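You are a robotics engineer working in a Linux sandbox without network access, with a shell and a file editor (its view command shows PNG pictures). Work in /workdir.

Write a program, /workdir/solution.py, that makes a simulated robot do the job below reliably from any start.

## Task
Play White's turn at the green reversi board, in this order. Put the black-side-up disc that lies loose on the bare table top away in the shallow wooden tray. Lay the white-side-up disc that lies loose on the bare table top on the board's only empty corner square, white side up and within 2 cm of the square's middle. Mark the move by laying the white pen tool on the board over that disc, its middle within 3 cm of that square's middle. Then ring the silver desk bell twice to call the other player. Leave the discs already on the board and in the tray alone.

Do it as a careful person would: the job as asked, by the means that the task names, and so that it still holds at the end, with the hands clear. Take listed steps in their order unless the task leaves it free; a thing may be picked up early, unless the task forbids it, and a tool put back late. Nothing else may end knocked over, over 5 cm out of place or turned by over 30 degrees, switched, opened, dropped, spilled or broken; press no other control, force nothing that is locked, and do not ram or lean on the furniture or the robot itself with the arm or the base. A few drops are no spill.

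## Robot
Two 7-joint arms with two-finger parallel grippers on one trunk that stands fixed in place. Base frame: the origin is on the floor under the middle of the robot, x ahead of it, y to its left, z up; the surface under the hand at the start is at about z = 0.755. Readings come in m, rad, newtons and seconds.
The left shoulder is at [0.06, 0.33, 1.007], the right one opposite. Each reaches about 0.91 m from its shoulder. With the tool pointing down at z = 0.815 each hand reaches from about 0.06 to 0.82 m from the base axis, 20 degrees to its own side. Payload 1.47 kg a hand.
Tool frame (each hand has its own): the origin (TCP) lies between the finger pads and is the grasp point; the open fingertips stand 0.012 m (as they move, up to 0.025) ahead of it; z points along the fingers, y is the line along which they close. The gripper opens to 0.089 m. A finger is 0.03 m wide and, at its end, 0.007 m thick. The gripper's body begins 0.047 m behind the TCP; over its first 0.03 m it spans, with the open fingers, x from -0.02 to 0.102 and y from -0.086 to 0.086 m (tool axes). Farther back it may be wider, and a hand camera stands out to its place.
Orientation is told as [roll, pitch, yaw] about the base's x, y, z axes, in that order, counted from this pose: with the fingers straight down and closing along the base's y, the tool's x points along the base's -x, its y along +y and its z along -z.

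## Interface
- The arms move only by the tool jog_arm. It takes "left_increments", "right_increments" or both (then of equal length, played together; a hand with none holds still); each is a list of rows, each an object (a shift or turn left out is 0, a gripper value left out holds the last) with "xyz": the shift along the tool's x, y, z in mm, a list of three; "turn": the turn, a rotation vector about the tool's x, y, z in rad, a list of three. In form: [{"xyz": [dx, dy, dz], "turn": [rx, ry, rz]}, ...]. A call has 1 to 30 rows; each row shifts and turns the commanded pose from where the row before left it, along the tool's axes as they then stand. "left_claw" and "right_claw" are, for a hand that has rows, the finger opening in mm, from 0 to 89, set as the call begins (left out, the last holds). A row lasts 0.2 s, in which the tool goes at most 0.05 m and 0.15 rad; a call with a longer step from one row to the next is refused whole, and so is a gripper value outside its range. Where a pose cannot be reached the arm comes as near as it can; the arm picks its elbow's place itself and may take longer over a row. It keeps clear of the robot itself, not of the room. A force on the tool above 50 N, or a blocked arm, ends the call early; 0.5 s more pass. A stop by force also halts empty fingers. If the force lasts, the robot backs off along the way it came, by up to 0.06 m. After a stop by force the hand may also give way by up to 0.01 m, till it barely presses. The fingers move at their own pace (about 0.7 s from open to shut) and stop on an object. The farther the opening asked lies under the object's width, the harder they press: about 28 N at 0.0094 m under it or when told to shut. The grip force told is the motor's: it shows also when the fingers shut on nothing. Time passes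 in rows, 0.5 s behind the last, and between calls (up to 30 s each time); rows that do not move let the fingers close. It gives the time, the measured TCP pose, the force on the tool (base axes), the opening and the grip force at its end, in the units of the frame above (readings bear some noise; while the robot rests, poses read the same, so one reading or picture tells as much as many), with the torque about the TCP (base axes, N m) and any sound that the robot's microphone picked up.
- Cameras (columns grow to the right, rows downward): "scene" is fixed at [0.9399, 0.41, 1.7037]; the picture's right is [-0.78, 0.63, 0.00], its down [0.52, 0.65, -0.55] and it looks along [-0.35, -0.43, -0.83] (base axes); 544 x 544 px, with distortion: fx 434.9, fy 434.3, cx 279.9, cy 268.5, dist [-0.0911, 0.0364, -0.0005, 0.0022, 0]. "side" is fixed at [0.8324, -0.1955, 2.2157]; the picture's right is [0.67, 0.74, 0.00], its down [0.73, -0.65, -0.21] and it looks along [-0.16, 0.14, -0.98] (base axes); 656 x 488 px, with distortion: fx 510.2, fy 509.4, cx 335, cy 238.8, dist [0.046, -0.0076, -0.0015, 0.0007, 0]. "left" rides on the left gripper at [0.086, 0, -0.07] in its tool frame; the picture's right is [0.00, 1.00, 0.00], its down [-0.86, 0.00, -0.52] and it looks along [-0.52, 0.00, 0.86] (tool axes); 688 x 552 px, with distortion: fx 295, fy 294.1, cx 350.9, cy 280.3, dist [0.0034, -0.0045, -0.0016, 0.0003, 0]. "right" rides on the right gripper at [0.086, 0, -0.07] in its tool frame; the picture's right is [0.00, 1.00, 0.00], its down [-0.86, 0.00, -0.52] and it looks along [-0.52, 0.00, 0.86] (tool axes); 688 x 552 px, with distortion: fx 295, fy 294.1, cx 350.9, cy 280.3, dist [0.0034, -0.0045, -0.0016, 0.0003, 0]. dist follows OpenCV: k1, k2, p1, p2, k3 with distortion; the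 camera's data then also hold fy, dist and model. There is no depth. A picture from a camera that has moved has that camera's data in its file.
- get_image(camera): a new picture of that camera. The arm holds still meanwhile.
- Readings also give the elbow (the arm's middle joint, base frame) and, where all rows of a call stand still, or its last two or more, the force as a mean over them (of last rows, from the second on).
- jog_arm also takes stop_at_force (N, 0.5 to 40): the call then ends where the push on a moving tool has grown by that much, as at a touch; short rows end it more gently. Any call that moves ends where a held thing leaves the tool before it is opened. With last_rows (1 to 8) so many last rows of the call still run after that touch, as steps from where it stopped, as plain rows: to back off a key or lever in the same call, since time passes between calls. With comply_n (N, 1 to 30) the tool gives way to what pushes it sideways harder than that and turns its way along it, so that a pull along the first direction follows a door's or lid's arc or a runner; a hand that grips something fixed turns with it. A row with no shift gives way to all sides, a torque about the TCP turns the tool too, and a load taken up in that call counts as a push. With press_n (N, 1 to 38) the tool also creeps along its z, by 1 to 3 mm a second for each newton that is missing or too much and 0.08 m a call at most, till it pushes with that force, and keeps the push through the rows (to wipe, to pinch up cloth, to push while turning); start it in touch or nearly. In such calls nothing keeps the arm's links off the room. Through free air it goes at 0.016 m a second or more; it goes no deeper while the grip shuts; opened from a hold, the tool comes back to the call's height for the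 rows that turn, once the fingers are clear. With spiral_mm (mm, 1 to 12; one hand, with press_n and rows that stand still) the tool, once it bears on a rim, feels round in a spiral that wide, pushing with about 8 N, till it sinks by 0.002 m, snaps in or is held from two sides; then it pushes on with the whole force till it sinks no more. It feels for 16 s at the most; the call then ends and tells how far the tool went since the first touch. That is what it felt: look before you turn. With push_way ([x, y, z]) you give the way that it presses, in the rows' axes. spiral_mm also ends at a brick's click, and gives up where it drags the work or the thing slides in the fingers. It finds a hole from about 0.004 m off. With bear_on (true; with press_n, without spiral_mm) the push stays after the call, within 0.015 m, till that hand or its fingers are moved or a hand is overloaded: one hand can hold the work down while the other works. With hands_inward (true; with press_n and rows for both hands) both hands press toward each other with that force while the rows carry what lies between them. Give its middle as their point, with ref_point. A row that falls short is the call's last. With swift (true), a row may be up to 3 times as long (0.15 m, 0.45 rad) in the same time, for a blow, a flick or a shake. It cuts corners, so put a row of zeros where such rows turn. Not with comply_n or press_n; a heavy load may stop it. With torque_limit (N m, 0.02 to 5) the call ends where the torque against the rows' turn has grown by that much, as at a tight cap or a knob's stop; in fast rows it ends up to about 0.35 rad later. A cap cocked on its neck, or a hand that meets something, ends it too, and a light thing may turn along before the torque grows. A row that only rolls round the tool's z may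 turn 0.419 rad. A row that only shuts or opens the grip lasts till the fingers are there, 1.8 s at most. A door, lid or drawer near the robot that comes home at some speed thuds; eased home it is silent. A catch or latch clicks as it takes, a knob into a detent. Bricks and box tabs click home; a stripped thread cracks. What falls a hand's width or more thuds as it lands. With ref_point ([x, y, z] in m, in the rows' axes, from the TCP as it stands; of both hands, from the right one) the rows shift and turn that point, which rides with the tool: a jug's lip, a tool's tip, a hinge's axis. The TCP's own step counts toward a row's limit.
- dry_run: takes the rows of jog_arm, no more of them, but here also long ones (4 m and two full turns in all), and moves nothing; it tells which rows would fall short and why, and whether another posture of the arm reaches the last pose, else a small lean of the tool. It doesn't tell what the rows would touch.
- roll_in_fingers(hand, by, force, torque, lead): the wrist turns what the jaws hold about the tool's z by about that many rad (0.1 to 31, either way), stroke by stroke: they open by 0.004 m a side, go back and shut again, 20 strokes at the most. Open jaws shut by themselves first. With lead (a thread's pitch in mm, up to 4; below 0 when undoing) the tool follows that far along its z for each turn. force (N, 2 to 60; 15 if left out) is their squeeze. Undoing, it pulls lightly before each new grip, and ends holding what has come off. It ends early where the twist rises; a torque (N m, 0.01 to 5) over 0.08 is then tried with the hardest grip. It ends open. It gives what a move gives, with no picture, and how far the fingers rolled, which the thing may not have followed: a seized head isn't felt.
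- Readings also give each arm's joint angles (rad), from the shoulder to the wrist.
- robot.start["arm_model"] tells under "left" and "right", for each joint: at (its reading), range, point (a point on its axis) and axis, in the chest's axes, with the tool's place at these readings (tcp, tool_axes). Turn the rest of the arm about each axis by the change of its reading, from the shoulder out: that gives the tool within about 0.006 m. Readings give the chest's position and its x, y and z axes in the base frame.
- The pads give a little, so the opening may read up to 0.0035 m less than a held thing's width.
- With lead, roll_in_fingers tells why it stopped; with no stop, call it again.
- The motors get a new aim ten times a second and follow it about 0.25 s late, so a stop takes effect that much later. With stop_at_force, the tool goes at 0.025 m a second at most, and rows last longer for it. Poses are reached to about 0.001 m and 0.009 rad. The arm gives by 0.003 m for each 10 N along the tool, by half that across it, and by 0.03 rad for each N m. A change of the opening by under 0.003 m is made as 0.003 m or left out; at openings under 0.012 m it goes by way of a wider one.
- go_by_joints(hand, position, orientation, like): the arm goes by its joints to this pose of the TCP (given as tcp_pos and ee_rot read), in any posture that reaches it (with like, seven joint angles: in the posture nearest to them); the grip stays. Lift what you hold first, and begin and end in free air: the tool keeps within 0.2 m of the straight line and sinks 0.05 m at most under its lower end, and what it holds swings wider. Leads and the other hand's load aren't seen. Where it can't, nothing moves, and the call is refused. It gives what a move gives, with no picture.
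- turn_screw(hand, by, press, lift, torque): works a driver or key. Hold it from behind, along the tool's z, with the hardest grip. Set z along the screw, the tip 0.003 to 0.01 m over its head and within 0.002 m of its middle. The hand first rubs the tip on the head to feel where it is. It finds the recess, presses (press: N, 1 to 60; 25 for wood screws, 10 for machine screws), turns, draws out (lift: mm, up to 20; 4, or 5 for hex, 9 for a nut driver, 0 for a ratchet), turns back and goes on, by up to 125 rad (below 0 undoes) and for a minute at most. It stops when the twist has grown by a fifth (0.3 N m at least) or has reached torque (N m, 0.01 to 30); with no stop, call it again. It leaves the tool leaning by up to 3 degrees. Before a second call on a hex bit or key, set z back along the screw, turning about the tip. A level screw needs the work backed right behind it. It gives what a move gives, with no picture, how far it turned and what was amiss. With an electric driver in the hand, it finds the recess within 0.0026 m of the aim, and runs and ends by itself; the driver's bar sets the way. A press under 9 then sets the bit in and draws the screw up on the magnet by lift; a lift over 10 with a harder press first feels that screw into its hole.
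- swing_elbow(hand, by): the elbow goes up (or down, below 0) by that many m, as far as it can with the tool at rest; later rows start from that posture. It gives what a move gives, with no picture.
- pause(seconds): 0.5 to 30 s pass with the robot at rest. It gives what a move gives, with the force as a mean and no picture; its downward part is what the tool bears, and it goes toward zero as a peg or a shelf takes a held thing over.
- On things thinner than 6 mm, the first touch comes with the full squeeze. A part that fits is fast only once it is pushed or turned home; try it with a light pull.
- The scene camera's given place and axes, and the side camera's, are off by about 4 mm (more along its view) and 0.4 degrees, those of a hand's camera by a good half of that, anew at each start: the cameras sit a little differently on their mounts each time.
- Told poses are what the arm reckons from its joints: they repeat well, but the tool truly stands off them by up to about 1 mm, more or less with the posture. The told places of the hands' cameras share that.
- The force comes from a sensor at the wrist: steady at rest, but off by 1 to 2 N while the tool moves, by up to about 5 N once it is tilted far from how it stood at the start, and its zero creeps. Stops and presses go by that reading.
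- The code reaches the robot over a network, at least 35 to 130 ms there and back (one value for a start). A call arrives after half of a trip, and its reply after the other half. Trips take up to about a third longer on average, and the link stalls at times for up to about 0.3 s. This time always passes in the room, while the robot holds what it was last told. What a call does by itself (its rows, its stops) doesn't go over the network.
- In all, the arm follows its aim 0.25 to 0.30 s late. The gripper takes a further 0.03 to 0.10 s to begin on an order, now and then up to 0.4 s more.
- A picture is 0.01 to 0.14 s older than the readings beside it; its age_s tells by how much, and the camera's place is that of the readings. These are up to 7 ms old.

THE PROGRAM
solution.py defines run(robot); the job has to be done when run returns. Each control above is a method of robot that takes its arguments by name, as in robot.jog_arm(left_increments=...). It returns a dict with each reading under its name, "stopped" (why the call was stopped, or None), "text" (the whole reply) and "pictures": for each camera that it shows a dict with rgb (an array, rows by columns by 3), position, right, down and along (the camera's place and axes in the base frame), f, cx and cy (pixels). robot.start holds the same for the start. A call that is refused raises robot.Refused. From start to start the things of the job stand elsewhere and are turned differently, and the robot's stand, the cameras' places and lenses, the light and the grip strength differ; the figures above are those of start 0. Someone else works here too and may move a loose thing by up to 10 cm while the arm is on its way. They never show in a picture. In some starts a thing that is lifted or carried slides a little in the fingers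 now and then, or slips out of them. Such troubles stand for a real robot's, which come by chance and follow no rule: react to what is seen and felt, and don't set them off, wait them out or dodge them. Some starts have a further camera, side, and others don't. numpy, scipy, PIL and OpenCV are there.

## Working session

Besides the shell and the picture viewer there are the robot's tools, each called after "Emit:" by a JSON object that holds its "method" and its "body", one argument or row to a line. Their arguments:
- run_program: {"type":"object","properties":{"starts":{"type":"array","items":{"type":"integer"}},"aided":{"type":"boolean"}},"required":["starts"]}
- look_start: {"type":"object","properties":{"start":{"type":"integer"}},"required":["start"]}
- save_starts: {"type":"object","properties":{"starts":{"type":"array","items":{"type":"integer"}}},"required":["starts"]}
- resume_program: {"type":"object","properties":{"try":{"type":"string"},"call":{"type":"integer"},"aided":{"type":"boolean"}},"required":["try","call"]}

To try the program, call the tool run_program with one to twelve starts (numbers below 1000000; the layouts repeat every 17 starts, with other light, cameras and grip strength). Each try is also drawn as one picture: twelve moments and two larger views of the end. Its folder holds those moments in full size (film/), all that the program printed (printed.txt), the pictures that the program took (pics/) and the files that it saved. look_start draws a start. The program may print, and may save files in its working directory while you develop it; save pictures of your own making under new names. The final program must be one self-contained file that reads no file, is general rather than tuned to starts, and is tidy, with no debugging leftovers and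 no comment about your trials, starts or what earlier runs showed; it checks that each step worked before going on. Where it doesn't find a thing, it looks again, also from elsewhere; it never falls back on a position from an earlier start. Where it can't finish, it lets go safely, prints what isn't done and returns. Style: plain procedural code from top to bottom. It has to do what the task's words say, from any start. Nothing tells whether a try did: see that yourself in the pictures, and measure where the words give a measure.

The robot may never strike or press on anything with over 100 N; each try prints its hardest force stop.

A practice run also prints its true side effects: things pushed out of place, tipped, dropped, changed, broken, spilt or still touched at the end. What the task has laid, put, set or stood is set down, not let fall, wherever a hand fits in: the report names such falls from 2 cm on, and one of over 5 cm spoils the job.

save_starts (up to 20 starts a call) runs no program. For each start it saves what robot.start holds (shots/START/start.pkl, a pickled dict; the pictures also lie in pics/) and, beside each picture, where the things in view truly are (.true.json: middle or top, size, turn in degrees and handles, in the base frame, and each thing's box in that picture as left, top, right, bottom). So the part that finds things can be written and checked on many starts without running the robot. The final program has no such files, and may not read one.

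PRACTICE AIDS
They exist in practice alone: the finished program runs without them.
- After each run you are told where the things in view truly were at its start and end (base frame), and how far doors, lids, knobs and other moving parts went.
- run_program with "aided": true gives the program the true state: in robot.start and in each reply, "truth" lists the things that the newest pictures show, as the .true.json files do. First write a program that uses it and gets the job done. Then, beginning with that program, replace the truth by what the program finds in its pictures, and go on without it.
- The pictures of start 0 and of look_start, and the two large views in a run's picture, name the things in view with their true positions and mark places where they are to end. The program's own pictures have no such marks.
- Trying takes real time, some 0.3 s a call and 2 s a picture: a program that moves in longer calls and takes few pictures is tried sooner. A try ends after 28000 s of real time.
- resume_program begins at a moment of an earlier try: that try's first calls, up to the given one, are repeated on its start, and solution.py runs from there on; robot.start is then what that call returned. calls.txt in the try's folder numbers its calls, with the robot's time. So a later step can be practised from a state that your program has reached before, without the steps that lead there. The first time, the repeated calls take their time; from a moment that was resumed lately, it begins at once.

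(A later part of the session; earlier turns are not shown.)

Emit:
{"method": "run_program", "body": {
  "starts": [126,128,129,130,131,132],
  "aided": true
}}

```text
start 126: the program ran to its end; ended at 230 s after 186 calls; force stops 0; side effects: none; picture: runs/019_start126/film.png
truly, at the start (base frame, m): reversi disc middle [0.39, 0.11, 0.728], turned -90.0 degrees; disc tray top [0.545, 0.15, 0.729], turned -90.0 degrees; reversi disc middle [0.425, 0.032, 0.728], turned -82.0 degrees; board square a eight top [0.603, -0.103, 0.778], turned -90.0 degrees; pen tool middle [0.353, -0.051, 0.73], turned -90.0 degrees; reversi board middle [0.75, -0.25, 0.769], turned -90.0 degrees; bell plunger middle [0.74, 0.12, 0.783], slid to -0.0 (shut 0.0, open 0.005); reversi disc middle [0.602, -0.189, 0.781], turned 78.0 degrees; reversi disc middle [0.601, -0.228, 0.781], turned -171.0 degrees; reversi disc middle [0.645, -0.143, 0.781], turned 179.0 degrees; reversi disc middle [0.643, -0.187, 0.781], turned -70.0 degrees; reversi disc middle [0.604, -0.271, 0.781], turned -60.0 degrees; reversi disc middle [0.644, -0.23, 0.781], turned 41.0 degrees; reversi disc middle [0.601, -0.313, 0.781], turned -23.0 degrees; reversi disc middle [0.645, -0.269, 0.781], turned 115.0 degrees; reversi disc middle [0.687, -0.186, 0.781], turned 142.0 degrees
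truly, at the end (base frame, m): reversi disc middle [0.571, 0.147, 0.733], turned -94.0 degrees; disc tray top [0.545, 0.15, 0.729], turned -90.0 degrees; reversi disc middle [0.609, -0.102, 0.781], turned 7.0 degrees; board square a eight top [0.603, -0.103, 0.778], turned -90.0 degrees; pen tool middle [0.606, -0.095, 0.79], turned -90.0 degrees; reversi board middle [0.75, -0.25, 0.769], turned -90.0 degrees; bell plunger middle [0.74, 0.12, 0.783], slid to -0.0 (shut 0.0, open 0.005); hand gel cap middle [0.508, -0.63, 0.805], turned -70.0 degrees; hand gel bottle middle [0.508, -0.63, 0.764], turned -70.0 degrees; tablet middle [0.608, -0.657, 0.801], turned -118.0 degrees; reversi disc middle [0.605, -0.399, 0.781], turned 88.0 degrees; reversi disc middle [0.603, -0.354, 0.781], turned 51.0 degrees; tablet volume minus key middle [0.632, -0.703, 0.839], slid to -0.0 (shut 0.0, open 0.001); tablet stand middle [0.608, -0.657, 0.775], turned -118.0 degrees; tablet volume plus key middle [0.623, -0.719, 0.839], slid to -0.0 (shut 0.0, open 0.001); tablet power key middle [0.61, -0.742, 0.839], slid to -0.0 (shut 0.0, open 0.001)
truly, parts that move: bell plunger slides from 0 (shut) to 5 (open) mm: -0 at the start, -0 to 4.6 on the way, -0 at the end; tablet volume minus key slides from 0 (shut) to 1 (open) mm: -0 at the start, -0 to -0 on the way, -0 at the end; tablet volume plus key slides from 0 (shut) to 1 (open) mm: -0 at the start, -0 to -0 on the way, -0 at the end; tablet power key slides from 0 (shut) to 1 (open) mm: -0 at the start, -0 to -0 on the way, -0 at the end; zero key slides from 0 (shut) to 2 (open) mm: -0 at the start, -0 to -0 on the way, -0 at the end; count key slides from 0 (shut) to 3 (open) mm: -0 at the start, -0 to -0 on the way, -0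 at the end
White's turn is played.

start 128: the program ran to its end; ended at 247 s after 207 calls; force stops 0; side effects: none; picture: runs/019_start128/film.png
truly, at the start (base frame, m): reversi disc middle [0.328, 0.127, 0.728], turned 163.0 degrees; disc tray top [0.545, 0.15, 0.729], turned -90.0 degrees; reversi disc middle [0.406, 0.021, 0.728], turned 176.0 degrees; board square a eight top [0.603, -0.103, 0.778], turned -90.0 degrees; pen tool middle [0.257, -0.073, 0.73], turned -90.0 degrees; reversi board middle [0.75, -0.25, 0.769], turned -90.0 degrees; bell plunger middle [0.74, 0.12, 0.783], slid to -0.0 (shut 0.0, open 0.005); reversi disc middle [0.563, 0.2, 0.733], turned -90.0 degrees; reversi disc middle [0.529, 0.15, 0.733], turned -40.0 degrees; disc tray middle [0.545, 0.15, 0.733], turned -90.0 degrees; reversi disc middle [0.602, -0.189, 0.781], turned 78.0 degrees; reversi disc middle [0.601, -0.228, 0.781], turned -171.0 degrees; reversi disc middle [0.562, 0.1, 0.733], turned 10.0 degrees; reversi disc middle [0.645, -0.143, 0.781], turned 179.0 degrees; reversi disc middle [0.643, -0.187, 0.781], turned -70.0 degrees; reversi disc middle [0.604, -0.271, 0.781], turned -60.0 degrees
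truly, at the end (base frame, m): reversi disc middle [0.572, 0.144, 0.733], turned 142.0 degrees; disc tray top [0.546, 0.15, 0.729], turned -90.0 degrees; reversi disc middle [0.597, -0.106, 0.781], turned 175.0 degrees; board square a eight top [0.603, -0.103, 0.778], turned -90.0 degrees; pen tool middle [0.606, -0.094, 0.79], turned -89.0 degrees; reversi board middle [0.75, -0.25, 0.769], turned -90.0 degrees; bell plunger middle [0.74, 0.12, 0.783], slid to -0.0 (shut 0.0, open 0.005); hand gel cap middle [0.508, -0.63, 0.805], turned -70.0 degrees; hand gel bottle middle [0.508, -0.63, 0.764], turned -70.0 degrees; tablet middle [0.608, -0.657, 0.801], turned -118.0 degrees; reversi disc middle [0.605, -0.399, 0.781], turned 88.0 degrees; reversi disc middle [0.603, -0.354, 0.781], turned 51.0 degrees; tablet stand middle [0.608, -0.657, 0.775], turned -118.0 degrees; reversi disc middle [0.646, -0.4, 0.781], turned -77.0 degrees; reversi disc middle [0.601, -0.313, 0.781], turned -23.0 degrees; reversi disc middle [0.645, -0.357, 0.781], turned 14.0 degrees
truly, parts that move: bell plunger slides from 0 (shut) to 5 (open) mm: -0 at the start, -0 to 4.8 on the way, -0 at the end; zero key slides from 0 (shut) to 2 (open) mm: -0 at the start, -0 to -0 on the way, -0 at the end; count key slides from 0 (shut) to 3 (open) mm: -0 at the start, -0 to -0 on the way, -0 at the end
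White's turn is played.

start 129: the program ran to its end; ended at 372 s after 286 calls; force stops 0; side effects: none; picture: runs/019_start129/film.png
truly, at the start (base frame, m): reversi disc middle [0.381, 0.132, 0.728], turned 2.0 degrees; disc tray top [0.545, 0.15, 0.729], turned -90.0 degrees; reversi disc middle [0.448, 0.031, 0.728], turned 123.0 degrees; board square a eight top [0.603, -0.103, 0.778], turned -90.0 degrees; pen tool middle [0.276, -0.07, 0.73], turned -90.0 degrees; reversi board middle [0.75, -0.25, 0.769], turned -90.0 degrees; bell plunger middle [0.74, 0.12, 0.783], slid to -0.0 (shut 0.0, open 0.005); reversi disc middle [0.602, -0.189, 0.781], turned 78.0 degrees; reversi disc middle [0.601, -0.228, 0.781], turned -171.0 degrees; reversi disc middle [0.604, -0.271, 0.781], turned -60.0 degrees; reversi disc middle [0.643, -0.187, 0.781], turned -70.0 degrees; reversi disc middle [0.645, -0.143, 0.781], turned 179.0 degrees; reversi disc middle [0.644, -0.23, 0.781], turned 41.0 degrees; reversi disc middle [0.601, -0.313, 0.781], turned -23.0 degrees; reversi disc middle [0.645, -0.269, 0.781], turned 115.0 degrees; reversi disc middle [0.687, -0.186, 0.781], turned 142.0 degrees
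truly, at the end (base frame, m): reversi disc middle [0.567, 0.152, 0.733], turned 1.0 degrees; disc tray top [0.545, 0.151, 0.729], turned -90.0 degrees; reversi disc middle [0.608, -0.103, 0.781], turned 96.0 degrees; board square a eight top [0.603, -0.103, 0.778], turned -90.0 degrees; pen tool middle [0.61, 0.035, 0.754], turned -84.0 degrees; reversi board middle [0.75, -0.25, 0.769], turned -90.0 degrees; bell plunger middle [0.74, 0.12, 0.783], slid to -0.0 (shut 0.0, open 0.005); hand gel cap middle [0.508, -0.63, 0.805], turned -70.0 degrees; hand gel bottle middle [0.508, -0.63, 0.764], turned -70.0 degrees; tablet middle [0.608, -0.657, 0.801], turned -118.0 degrees; reversi disc middle [0.605, -0.399, 0.781], turned 88.0 degrees; reversi disc middle [0.603, -0.354, 0.781], turned 51.0 degrees; tablet stand middle [0.608, -0.657, 0.775], turned -118.0 degrees; reversi disc middle [0.646, -0.4, 0.781], turned -77.0 degrees; reversi disc middle [0.601, -0.313, 0.781], turned -23.0 degrees; reversi disc middle [0.645, -0.357, 0.781], turned 14.0 degrees
truly, parts that move: bell plunger slides from 0 (shut) to 5 (open) mm: -0 at the start, -0 to -0 on the way, -0 at the end; zero key slides from 0 (shut) to 2 (open) mm: -0 at the start, -0 to -0 on the way, -0 at the end; count key slides from 0 (shut) to 3 (open) mm: -0 at the start, -0 to -0 on the way, -0 at the end
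Stopped: the pen tool did not get to its place. Not done: lay the pen tool over the white disc; ring the bell twice.

start 130: the program ran to its end; ended at 260 s after 203 calls; force stops 0; side effects: none; picture: runs/019_start130/film.png
truly, at the start (base frame, m): reversi disc middle [0.416, 0.129, 0.728], turned -177.0 degrees; disc tray top [0.545, 0.15, 0.729], turned -90.0 degrees; reversi disc middle [0.394, -0.019, 0.728], turned 109.0 degrees; board square a eight top [0.603, -0.103, 0.778], turned -90.0 degrees; pen tool middle [0.277, -0.058, 0.73], turned -90.0 degrees; reversi board middle [0.75, -0.25, 0.769], turned -90.0 degrees; bell plunger middle [0.74, 0.12, 0.783], slid to -0.0 (shut 0.0, open 0.005); reversi disc middle [0.601, -0.228, 0.781], turned -171.0 degrees; reversi disc middle [0.602, -0.189, 0.781], turned 78.0 degrees; reversi disc middle [0.604, -0.271, 0.781], turned -60.0 degrees; reversi disc middle [0.644, -0.23, 0.781], turned 41.0 degrees; reversi disc middle [0.601, -0.313, 0.781], turned -23.0 degrees; reversi disc middle [0.643, -0.187, 0.781], turned -70.0 degrees; reversi disc middle [0.645, -0.269, 0.781], turned 115.0 degrees; reversi disc middle [0.645, -0.143, 0.781], turned 179.0 degrees; reversi disc middle [0.647, -0.311, 0.781], turned -134.0 degrees
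truly, at the end (base frame, m): reversi disc middle [0.569, 0.156, 0.733], turned -172.0 degrees; disc tray top [0.545, 0.15, 0.729], turned -90.0 degrees; reversi disc middle [0.607, -0.103, 0.781], turned 113.0 degrees; board square a eight top [0.603, -0.103, 0.778], turned -90.0 degrees; pen tool middle [0.606, -0.096, 0.79], turned -90.0 degrees; reversi board middle [0.75, -0.25, 0.769], turned -90.0 degrees; bell plunger middle [0.74, 0.12, 0.783], slid to -0.0 (shut 0.0, open 0.005); hand gel cap middle [0.508, -0.63, 0.805], turned -70.0 degrees; hand gel bottle middle [0.508, -0.63, 0.764], turned -70.0 degrees; tablet middle [0.608, -0.657, 0.801], turned -118.0 degrees; reversi disc middle [0.605, -0.399, 0.781], turned 88.0 degrees; reversi disc middle [0.603, -0.354, 0.781], turned 51.0 degrees; tablet volume minus key middle [0.632, -0.703, 0.839], slid to -0.0 (shut 0.0, open 0.001); tablet volume plus key middle [0.623, -0.719, 0.839], slid to -0.0 (shut 0.0, open 0.001); tablet stand middle [0.608, -0.657, 0.775], turned -118.0 degrees; reversi disc middle [0.646, -0.4, 0.781], turned -77.0 degrees
truly, parts that move: bell plunger slides from 0 (shut) to 5 (open) mm: -0 at the start, -0 to 4.9 on the way, -0 at the end; zero key slides from 0 (shut) to 2 (open) mm: -0 at the start, -0 to -0 on the way, -0 at the end; count key slides from 0 (shut) to 3 (open) mm: -0 at the start, -0 to -0 on the way, -0 at the end; tablet volume minus key slides from 0 (shut) to 1 (open) mm: -0 at the start, -0 to -0 on the way, -0 at the end; tablet volume plus key slides from 0 (shut) to 1 (open) mm: -0 at the start, -0 to -0 on the way, -0 at the end
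White's turn is played.

start 131: the program ran to its end; ended at 248 s after 193 calls; force stops 0; side effects: none; picture: runs/019_start131/film.png
truly, at the start (base frame, m): reversi disc middle [0.41, 0.133, 0.728], turned 93.0 degrees; disc tray top [0.545, 0.15, 0.729], turned -90.0 degrees; reversi disc middle [0.392, -0.026, 0.728], turned 124.0 degrees; board square a eight top [0.603, -0.103, 0.778], turned -90.0 degrees; pen tool middle [0.286, -0.061, 0.73], turned -90.0 degrees; reversi board middle [0.75, -0.25, 0.769], turned -90.0 degrees; bell plunger middle [0.74, 0.12, 0.783], slid to -0.0 (shut 0.0, open 0.005); reversi disc middle [0.602, -0.189, 0.781], turned 78.0 degrees; reversi disc middle [0.601, -0.228, 0.781], turned -171.0 degrees; reversi disc middle [0.645, -0.143, 0.781], turned 179.0 degrees; reversi disc middle [0.643, -0.186, 0.781], turned -70.0 degrees; reversi disc middle [0.604, -0.27, 0.781], turned -60.0 degrees; reversi disc middle [0.644, -0.23, 0.781], turned 41.0 degrees; reversi disc middle [0.601, -0.313, 0.781], turned -23.0 degrees; reversi disc middle [0.645, -0.269, 0.781], turned 115.0 degrees; reversi disc middle [0.687, -0.186, 0.781], turned 142.0 degrees
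truly, at the end (base frame, m): reversi disc middle [0.569, 0.151, 0.733], turned 98.0 degrees; disc tray top [0.545, 0.15, 0.729], turned -90.0 degrees; reversi disc middle [0.608, -0.102, 0.781], turned 98.0 degrees; board square a eight top [0.603, -0.103, 0.778], turned -90.0 degrees; pen tool middle [0.606, -0.095, 0.79], turned -90.0 degrees; reversi board middle [0.75, -0.25, 0.769], turned -90.0 degrees; bell plunger middle [0.74, 0.12, 0.783], slid to -0.0 (shut 0.0, open 0.005); hand gel cap middle [0.508, -0.63, 0.805], turned -70.0 degrees; hand gel bottle middle [0.508, -0.63, 0.764], turned -70.0 degrees; tablet middle [0.608, -0.656, 0.801], turned -118.0 degrees; reversi disc middle [0.605, -0.399, 0.781], turned 88.0 degrees; reversi disc middle [0.604, -0.354, 0.781], turned 51.0 degrees; tablet stand middle [0.609, -0.657, 0.775], turned -118.0 degrees; reversi disc middle [0.646, -0.399, 0.781], turned -77.0 degrees; reversi disc middle [0.601, -0.313, 0.781], turned -23.0 degrees; reversi disc middle [0.645, -0.357, 0.781], turned 14.0 degrees
truly, parts that move: bell plunger slides from 0 (shut) to 5 (open) mm: -0 at the start, -0 to 4.8 on the way, -0 at the end; zero key slides from 0 (shut) to 2 (open) mm: -0 at the start, -0 to -0 on the way, -0 at the end; count key slides from 0 (shut) to 3 (open) mm: -0 at the start, -0 to -0 on the way, -0 at the end
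White's turn is played.

start 132: the program ran to its end; ended at 231 s after 189 calls; force stops 0; side effects: none; picture: runs/019_start132/film.png
truly, at the start (base frame, m): reversi disc middle [0.412, 0.117, 0.728], turned 152.0 degrees; disc tray top [0.595, 0.15, 0.729], turned -90.0 degrees; reversi disc middle [0.496, 0.047, 0.728], turned 53.0 degrees; board square a eight top [0.653, -0.103, 0.778], turned -90.0 degrees; pen tool middle [0.384, -0.057, 0.73], turned -90.0 degrees; reversi board middle [0.8, -0.25, 0.769], turned -90.0 degrees; bell plunger middle [0.79, 0.12, 0.783], slid to -0.0 (shut 0.0, open 0.005); reversi disc middle [0.579, 0.15, 0.733], turned -40.0 degrees; reversi disc middle [0.613, 0.2, 0.733], turned -90.0 degrees; disc tray middle [0.595, 0.15, 0.733], turned -90.0 degrees; reversi disc middle [0.612, 0.1, 0.733], turned 10.0 degrees; reversi disc middle [0.652, -0.189, 0.781], turned 78.0 degrees; reversi disc middle [0.651, -0.228, 0.781], turned -171.0 degrees; reversi disc middle [0.654, -0.271, 0.781], turned -60.0 degrees; reversi disc middle [0.693, -0.187, 0.781], turned -70.0 degrees; reversi disc middle [0.695, -0.143, 0.781], turned 179.0 degrees
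truly, at the end (base frame, m): reversi disc middle [0.616, 0.148, 0.733], turned 134.0 degrees; disc tray top [0.596, 0.15, 0.729], turned -90.0 degrees; reversi disc middle [0.658, -0.105, 0.781], turned 5.0 degrees; board square a eight top [0.653, -0.103, 0.778], turned -90.0 degrees; pen tool middle [0.657, -0.099, 0.79], turned -90.0 degrees; reversi board middle [0.8, -0.25, 0.769], turned -90.0 degrees; bell plunger middle [0.791, 0.12, 0.783], slid to -0.0 (shut 0.0, open 0.005); hand gel cap middle [0.558, -0.63, 0.805], turned -70.0 degrees; hand gel bottle middle [0.558, -0.63, 0.764], turned -70.0 degrees; tablet middle [0.658, -0.657, 0.801], turned -118.0 degrees; reversi disc middle [0.655, -0.399, 0.781], turned 88.0 degrees; reversi disc middle [0.653, -0.354, 0.781], turned 51.0 degrees; tablet stand middle [0.658, -0.657, 0.775], turned -118.0 degrees; tablet power key middle [0.66, -0.742, 0.839], slid to -0.0 (shut 0.0, open 0.001); reversi disc middle [0.651, -0.313, 0.781], turned -23.0 degrees; reversi disc middle [0.696, -0.4, 0.781], turned -77.0 degrees
truly, parts that move: bell plunger slides from 0 (shut) to 5 (open) mm: -0 at the start, -0 to 4.8 on the way, -0 at the end; black clock key slides from 0 (shut) to 4 (open) mm: -0 at the start, -0 to -0 on the way, -0 at the end; zero key slides from 0 (shut) to 2 (open) mm: -0 at the start, -0 to -0 on the way, -0 at the end; count key slides from 0 (shut) to 3 (open) mm: -0 at the start, -0 to -0 on the way, -0 at the end; tablet power key slides from 0 (shut) to 1 (open) mm: -0 at the start, -0 to -0 on the way, -0 at the end
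White's turn is played.
```

```bash
cd /workdir; python dev/sm.py 019; for s in 128 129; do echo == $s; grep -h "DROP\|TRUTH black\|TRUTH white\|TRUTH pen\|pick_up\|carry\|feel_down\|still_there.*False\|left the tool" runs/019_start$s/log.txt | cut -c1-130 | awk 'NR>3' | tail -42; done
```

```text
019_start126 230.3 black[26, -3] white[6, 1] pen[3, 8] q7 2.508 clicks 2 sup [0.72, 1, 1, 0.92, 0.81]
      67.7 carry black; 77.1 pick_up black; 88.4 pick_up black; 135.1 carry white; 183.8 carry pen
019_start128 246.8 black[26, -6] white[-7, -3] pen[3, 9] q7 2.55 clicks 2 sup [0.7, 1, 1, 0.92, 0.79]
      60.8 carry black; 70.4 pick_up black; 80.8 pick_up black; 128.3 carry white; 141.4 pick_up white; 142.4  left the tool; the commanded pose is now the; 153.0 pick_up white; 153.9  left the tool; the commanded pose is now the; 163.4 pick_up white; 164.5  left the tool; the commanded pose is now the; 190.6 carry pen; 193.2 tilt pen 21; 197.9 still_there pen; 197.9 pick_up pen
019_start129 372.3 black[22, 1] white[5, 0] pen[7, 138] q7 2.393 clicks 0 sup [0.7, 1, 1, 0.9, 0.94]
      70.2 carry black; 126.7 still_there white; 126.7 pick_up white; 149.4 carry white; 196.2 carry pen; 199.0 tilt pen 21; 199.0 observe pen; 207.7 observe pen; 209.7 observe pen; 211.1 observe pen; 236.8 observe pen; 240.2 observe pen; 244.5 observe pen; 262.1 observe pen; 264.2 observe pen; 269.1 observe pen
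019_start130 260.3 black[24, 6] white[5, 1] pen[3, 7] q7 2.332 clicks 2 sup [0.72, 1, 1, 0.83, 0.81]
      79.2 carry black; 89.6 pick_up black; 101.8 pick_up black; 152.1 carry white; 164.6 pick_up white; 165.7  left the tool; the commanded pose is now the; 210.8 carry pen
019_start131 247.5 black[24, 1] white[6, 1] pen[3, 8] q7 2.578 clicks 2 sup [0.73, 1, 1, 0.85, 0.81]
      79.2 carry black; 90.3 pick_up black; 102.4 pick_up black; 152.7 carry white; 198.9 carry pen
019_start132 231.2 black[21, -2] white[6, -3] pen[4, 4] q7 2.51 clicks 2 sup [1, 1, 1, 0.92, 0.81]
      70.5 carry black; 119.4 still_there white; 119.4 pick_up white; 143.2 carry white; 186.8 carry pen
== 128
  50.2 feel_down . left [0.3273, 0.1262, 0.7257] 0.7257 -> 0.7242
  53.0 pick_up . left <black [0.3273, 0.1262, 0.7257] yaw=-0.000 s=1.00> 3.1399 0.0000 True -> True
  57.2 DROP black end
  60.8 carry . left black [0.5669, 0.1493, 0.0] 3.1389 -> False
  63.6       TRUTH black [0.571, 0.144, 0.733] yaw 142.0 tilt 0
  70.4 feel_down . left [0.571, 0.1424, 0.7292] 0.7292 -> 0.7424
  70.4 pick_up . left <black [0.571, 0.1424, 0.7292] yaw=0.000 s=0.92> 3.6645 0.0000 True -> False
  78.8 feel_down . left [0.5711, 0.1426, 0.7292] 0.7292 -> 0.7425
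  80.8 pick_up . left <black [0.5711, 0.1426, 0.7292] yaw=0.000 s=0.92> 3.6639 0.0000 False -> False
 117.1 feel_down . right [0.4032, 0.0211, 0.7242] 0.7242 -> 0.7237
 120.0 pick_up . right <white [0.4032, 0.0211, 0.7242] yaw=0.000 s=1.00> -1.5729 0.0000 True -> True
 124.0 DROP white end
 128.3 carry . right white [0.6072, -0.103, 0.7794] -1.5716 -> False
 130.9       TRUTH white [0.6, -0.109, 0.781] yaw 175.0 tilt 0
 139.3 feel_down . right [0.5981, -0.1086, 0.7772] 0.7772 -> 0.7811
 141.4 pick_up . right <white [0.5981, -0.1086, 0.7772] yaw=0.000 s=1.00> 3.1392 0.0000 True -> False
 142.4    jog right 4 [0.5974, -0.1078, 0.8766] [0.0, 0.0, 3.14] w 0.0 g 22.6 q7 0.326  stopped in row 3 (right hand): the held th
 143.6       TRUTH white [0.601, -0.101, 0.781] yaw 175.0 tilt 0
 150.9 feel_down . right [0.6041, -0.1067, 0.7772] 0.7772 -> 0.7822
 153.0 pick_up . right <white [0.5996, -0.1014, 0.7772] yaw=-0.000 s=1.00> 2.2666 -0.0070 True -> False
 153.9    jog right 4 [0.6044, -0.107, 0.8685] [0.0, 0.0, 2.265] w 0.0 g 20.1 q7 1.168  stopped in row 2 (right hand): the held th
 161.4 feel_down . right [0.6043, -0.1056, 0.7772] 0.7772 -> 0.7820
 163.4 pick_up . right <white [0.5989, -0.1011, 0.7772] yaw=-0.000 s=1.00> -3.8427 -0.0070 False -> False
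 164.5    jog right 4 [0.6035, -0.1059, 0.8763] [0.0, 0.002, 2.444] w 0.0 g 20.6 q7 1.011  stopped in row 3 (right hand): the held
 165.7       TRUTH white [0.596, -0.106, 0.781] yaw 175.0 tilt 0
 178.5 feel_down . right [0.2521, -0.063, 0.7237] 0.7237 -> 0.7239
 181.4 pick_up . right <pen [0.2521, -0.054, 0.7237] yaw=4.713 s=1.00> 7.8530 0.0000 True -> True
 186.8 DROP pen end
 190.6 carry . right pen [0.6011, -0.0855, 0.7794] 7.8533 -> False
 193.2       TRUTH pen [0.61, -0.051, 0.786] yaw -86.0 tilt 21
 197.9 still_there . right <pen [0.603, -0.0316, 0.7549] yaw=4.784 s=1.00> -> False
 197.9 pick_up . right <pen [0.603, -0.0316, 0.7549] yaw=4.784 s=1.00> 7.9376 0.0070 True -> False
 207.4 feel_down . right [0.6034, -0.0332, 0.7549] 0.7549 -> 0.7551
 210.0 pick_up . right <pen [0.6032, -0.0312, 0.7549] yaw=4.788 s=1.00> 7.9273 0.0070 False -> True
 211.6 carry . right pen [0.6012, -0.0785, 0.7794] 7.8520 -> True
 213.6 feel_down . right [0.601, -0.0785, 0.8247] 0.7774 -> 0.7837
 218.2       TRUTH pen [0.606, -0.094, 0.79] yaw -89.0 tilt 1
== 129
  58.9 feel_down . left [0.3814, 0.1323, 0.7263] 0.7263 -> 0.7244
  62.3 pick_up . left <black [0.3814, 0.1323, 0.7263] yaw=0.000 s=1.00> 3.1416 0.0000 True -> True
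  66.1 DROP black end
  70.2 carry . left black [0.5675, 0.1509, 0.0] 3.1398 -> False
  72.6       TRUTH black [0.57, 0.15, 0.733] yaw 1.0 tilt 0
  80.2 feel_down . left [0.57, 0.1504, 0.7294] 0.7294 -> 0.7292
  83.5 pick_up . left <black [0.57, 0.1504, 0.7294] yaw=0.000 s=0.96> 3.1396 0.0000 True -> True
  84.6 carry . left black [0.5675, 0.1509, 0.0] 3.1398 -> True
  87.6 feel_down . left [0.5673, 0.1508, 0.7831] 0.7294 -> 0.7298
  91.8       TRUTH black [0.567, 0.151, 0.733] yaw 1.0 tilt 0
 126.7       TRUTH white [0.395, -0.008, 0.728] yaw 125.0 tilt 0
 126.7 still_there . right <white [0.448, 0.0312, 0.7244] yaw=0.000 s=1.00> -> False
 126.7 pick_up . right <white [0.448, 0.0312, 0.7244] yaw=0.000 s=1.00> -1.2206 0.0000 True -> False
 129.6       TRUTH white [0.372, -0.024, 0.728] yaw 125.0 tilt 0
 137.6 feel_down . right [0.3725, -0.0241, 0.7244] 0.7244 -> 0.7248
 140.8 pick_up . right <white [0.3725, -0.0241, 0.7244] yaw=0.000 s=1.00> -1.2205 0.0000 True -> True
 145.2 DROP white end
 149.4 carry . right white [0.6087, -0.1027, 0.7801] -1.5686 -> False
 152.3       TRUTH white [0.62, -0.099, 0.781] yaw 106.0 tilt 0
 159.5 feel_down . right [0.6219, -0.106, 0.7783] 0.7783 -> 0.7783
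 162.9 pick_up . right <white [0.6207, -0.0991, 0.7783] yaw=-0.000 s=1.00> -1.3946 0.0070 True -> True
 164.2 carry . right white [0.6087, -0.1097, 0.7801] -1.5686 -> True
 166.7 feel_down . right [0.6087, -0.1097, 0.8254] 0.7783 -> 0.7796
 170.9       TRUTH white [0.608, -0.103, 0.781] yaw 96.0 tilt 0
 183.3 feel_down . right [0.2722, -0.059, 0.7248] 0.7248 -> 0.7248
 186.3 pick_up . right <pen [0.2722, -0.05, 0.7248] yaw=4.715 s=1.00> 4.7143 0.0000 True -> True
 191.7 DROP pen end
 196.2 carry . right pen [0.6027, -0.0852, 0.7801] 4.7144 -> False
 199.0       TRUTH pen [0.61, 0.035, 0.754] yaw -84.0 tilt 21
```

```bash
cd /workdir; awk '/DROP pen/{f=1} f' runs/019_start129/log.txt | grep -v "   jog" | cut -c1-170 | head -90
```

```text
 191.7 DROP pen end
 196.2 carry . right pen [0.6027, -0.0852, 0.7801] 4.7144 -> False
 199.0    pic 58 right
 199.0       TRUTH pen [0.61, 0.035, 0.754] yaw -84.0 tilt 21
 199.0 observe . . <pen [0.6067, -0.0782, 0.8557] yaw=0.000 s=0.00> -> None
 202.7    pic 59 scene
 202.7    pic 60 right
 202.7    pic 61 left
 202.7    pic 62 side
 207.7    pic 63 right
 207.7 observe . . <pen [0.711, -0.291, 0.7783] yaw=2.356 s=0.00> -> None
 209.7    pic 64 right
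 209.7 observe . . <pen [0.705, -0.252, 0.7783] yaw=0.654 s=0.00> -> None
 211.1    pic 65 right
 211.1 observe . . <pen [0.774, -0.186, 0.7847] yaw=1.571 s=0.00> -> None
 220.8    pic 66 left
 224.6    pic 67 left
 228.5    pic 68 left
 236.8    pic 69 right
 236.8 observe . . <pen [0.708, -0.291, 0.7783] yaw=2.356 s=0.00> -> None
 240.2    pic 70 right
 240.2 observe . . <pen [0.543, 0.168, 0.7362] yaw=0.916 s=0.00> -> None
 244.5    pic 71 right
 244.5 observe . . <pen [0.675, -0.324, 0.7847] yaw=0.131 s=0.00> -> None
 250.2    pic 72 right
 254.0    pic 73 right
 257.9    pic 74 right
 262.1    pic 75 right
 262.1 observe . . <pen [0.699, -0.258, 0.7847] yaw=0.785 s=0.00> -> None
 264.2    pic 76 right
 264.2 observe . . <pen [0.624, -0.273, 0.7847] yaw=1.702 s=0.00> -> None
 269.1    pic 77 right
 269.1 observe . . <pen [0.729, -0.18, 0.7847] yaw=1.440 s=0.00> -> None
 279.4    pic 78 left
 283.3    pic 79 left
 287.2    pic 80 left
 297.1    pic 81 right
 297.1 observe . . <pen [0.603, 0.06, 0.7248] yaw=1.702 s=0.00> -> <pen [0.6005, 0.05, 0.7248] yaw=4.746 s=1.00>
 299.1    pic 82 right
 299.1 observe . . <pen [0.6005, 0.05, 0.7248] yaw=4.746 s=1.00> -> <pen [0.6009, 0.0507, 0.7248] yaw=4.748 s=0.96>
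 299.1 find . pen right [0.6067, -0.0782, 0.8557] -> <pen [0.6009, 0.0507, 0.7248] yaw=4.748 s=0.96>
 299.1 plan_grasp . right <pen [0.6009, 0.0507, 0.7248] yaw=4.748 s=0.96> [] -> [4.7484,0.0000]
 301.7    pic 83 right
 301.7 observe . . <pen [0.6009, 0.0507, 0.7248] yaw=4.748 s=0.96> -> <pen [0.6045, 0.0487, 0.7248] yaw=4.817 s=1.00>
 302.9    pic 84 right
 302.9 observe . . <pen [0.6045, 0.0487, 0.7248] yaw=4.817 s=1.00> -> <pen [0.6042, 0.0486, 0.7248] yaw=4.811 s=1.00>
 305.6    pic 85 right
 305.6 observe . . <pen [0.6009, 0.0507, 0.7248] yaw=0.000 s=0.00> -> <pen [0.6007, 0.0502, 0.7248] yaw=4.749 s=1.00>
 306.8    pic 86 right
 306.8 observe . . <pen [0.6007, 0.0502, 0.7248] yaw=4.749 s=1.00> -> <pen [0.6006, 0.0508, 0.7248] yaw=4.749 s=1.00>
 306.8 find . pen right [0.6009, 0.0507, 0.7248] -> <pen [0.6006, 0.0508, 0.7248] yaw=4.749 s=1.00>
 306.8 plan_grasp . right <pen [0.6006, 0.0508, 0.7248] yaw=4.749 s=1.00> [] -> [4.7494,0.0000]
 309.4    pic 87 right
 309.4 observe . . <pen [0.6006, 0.0508, 0.7248] yaw=4.749 s=1.00> -> <pen [0.6044, 0.0489, 0.7248] yaw=4.816 s=1.00>
 310.6    pic 88 right
 310.6 observe . . <pen [0.6044, 0.0489, 0.7248] yaw=4.816 s=1.00> -> <pen [0.6041, 0.0488, 0.7248] yaw=4.811 s=1.00>
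 313.2    pic 89 right
 313.2 observe . . <pen [0.6006, 0.0508, 0.7248] yaw=0.000 s=0.00> -> <pen [0.6011, 0.0501, 0.7248] yaw=4.750 s=1.00>
 314.4    pic 90 right
 314.4 observe . . <pen [0.6011, 0.0501, 0.7248] yaw=4.750 s=1.00> -> <pen [0.6009, 0.0507, 0.7248] yaw=4.748 s=1.00>
 314.4 find . pen right [0.6006, 0.0508, 0.7248] -> <pen [0.6009, 0.0507, 0.7248] yaw=4.748 s=1.00>
 314.4 plan_grasp . right <pen [0.6009, 0.0507, 0.7248] yaw=4.748 s=1.00> [] -> [4.7479,0.0000]
 317.0    pic 91 right
 317.0 observe . . <pen [0.6009, 0.0507, 0.7248] yaw=4.748 s=1.00> -> <pen [0.6043, 0.0488, 0.7248] yaw=4.816 s=1.00>
 318.2    pic 92 right
 318.2 observe . . <pen [0.6043, 0.0488, 0.7248] yaw=4.816 s=1.00> -> <pen [0.6041, 0.0487, 0.7248] yaw=4.812 s=1.00>
 320.8    pic 93 right
 320.8 observe . . <pen [0.6009, 0.0507, 0.7248] yaw=0.000 s=0.00> -> <pen [0.6007, 0.0503, 0.7248] yaw=4.746 s=1.00>
 322.0    pic 94 right
 322.0 observe . . <pen [0.6007, 0.0503, 0.7248] yaw=4.746 s=1.00> -> <pen [0.6008, 0.0503, 0.7248] yaw=4.748 s=1.00>
 322.0 find . pen right [0.6009, 0.0507, 0.7248] -> <pen [0.6008, 0.0503, 0.7248] yaw=4.748 s=1.00>
 322.0 plan_grasp . right <pen [0.6008, 0.0503, 0.7248] yaw=4.748 s=1.00> [] -> [4.7484,0.0000]
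 324.8    pic 95 right
 324.8 observe . . <pen [0.6008, 0.0503, 0.7248] yaw=4.748 s=1.00> -> <pen [0.6042, 0.0484, 0.7248] yaw=4.815 s=1.00>
 326.0    pic 96 right
 326.0 observe . . <pen [0.6042, 0.0484, 0.7248] yaw=4.815 s=1.00> -> <pen [0.6043, 0.0483, 0.7248] yaw=4.813 s=1.00>
 328.5    pic 97 right
 328.5 observe . . <pen [0.6008, 0.0503, 0.7248] yaw=0.000 s=0.00> -> <pen [0.601, 0.0509, 0.7248] yaw=4.749 s=0.98>
 329.7    pic 98 right
 329.7 observe . . <pen [0.601, 0.0509, 0.7248] yaw=4.749 s=0.98> -> <pen [0.6006, 0.0505, 0.7248] yaw=4.749 s=1.00>
 329.7 find . pen right [0.6008, 0.0503, 0.7248] -> <pen [0.6006, 0.0505, 0.7248] yaw=4.749 s=1.00>
 329.7 plan_grasp . right <pen [0.6006, 0.0505, 0.7248] yaw=4.749 s=1.00> [] -> [4.7489,0.0000]
 332.3    pic 99 right
 332.3 observe . . <pen [0.6006, 0.0505, 0.7248] yaw=4.749 s=1.00> -> <pen [0.6042, 0.0484, 0.7248] yaw=4.817 s=1.00>
 333.5    pic 100 right
 333.5 observe . . <pen [0.6042, 0.0484, 0.7248] yaw=4.817 s=1.00> -> <pen [0.6041, 0.0484, 0.7248] yaw=4.813 s=1.00>
 336.2    pic 101 right
 336.2 observe . . <pen [0.6006, 0.0505, 0.7248] yaw=0.000 s=0.00> -> <pen [0.6009, 0.0501, 0.7248] yaw=4.750 s=1.00>
 337.4    pic 102 right
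 337.4 observe . . <pen [0.6009, 0.0501, 0.7248] yaw=4.750 s=1.00> -> <pen [0.601, 0.0497, 0.7248] yaw=4.750 s=0.94>
```

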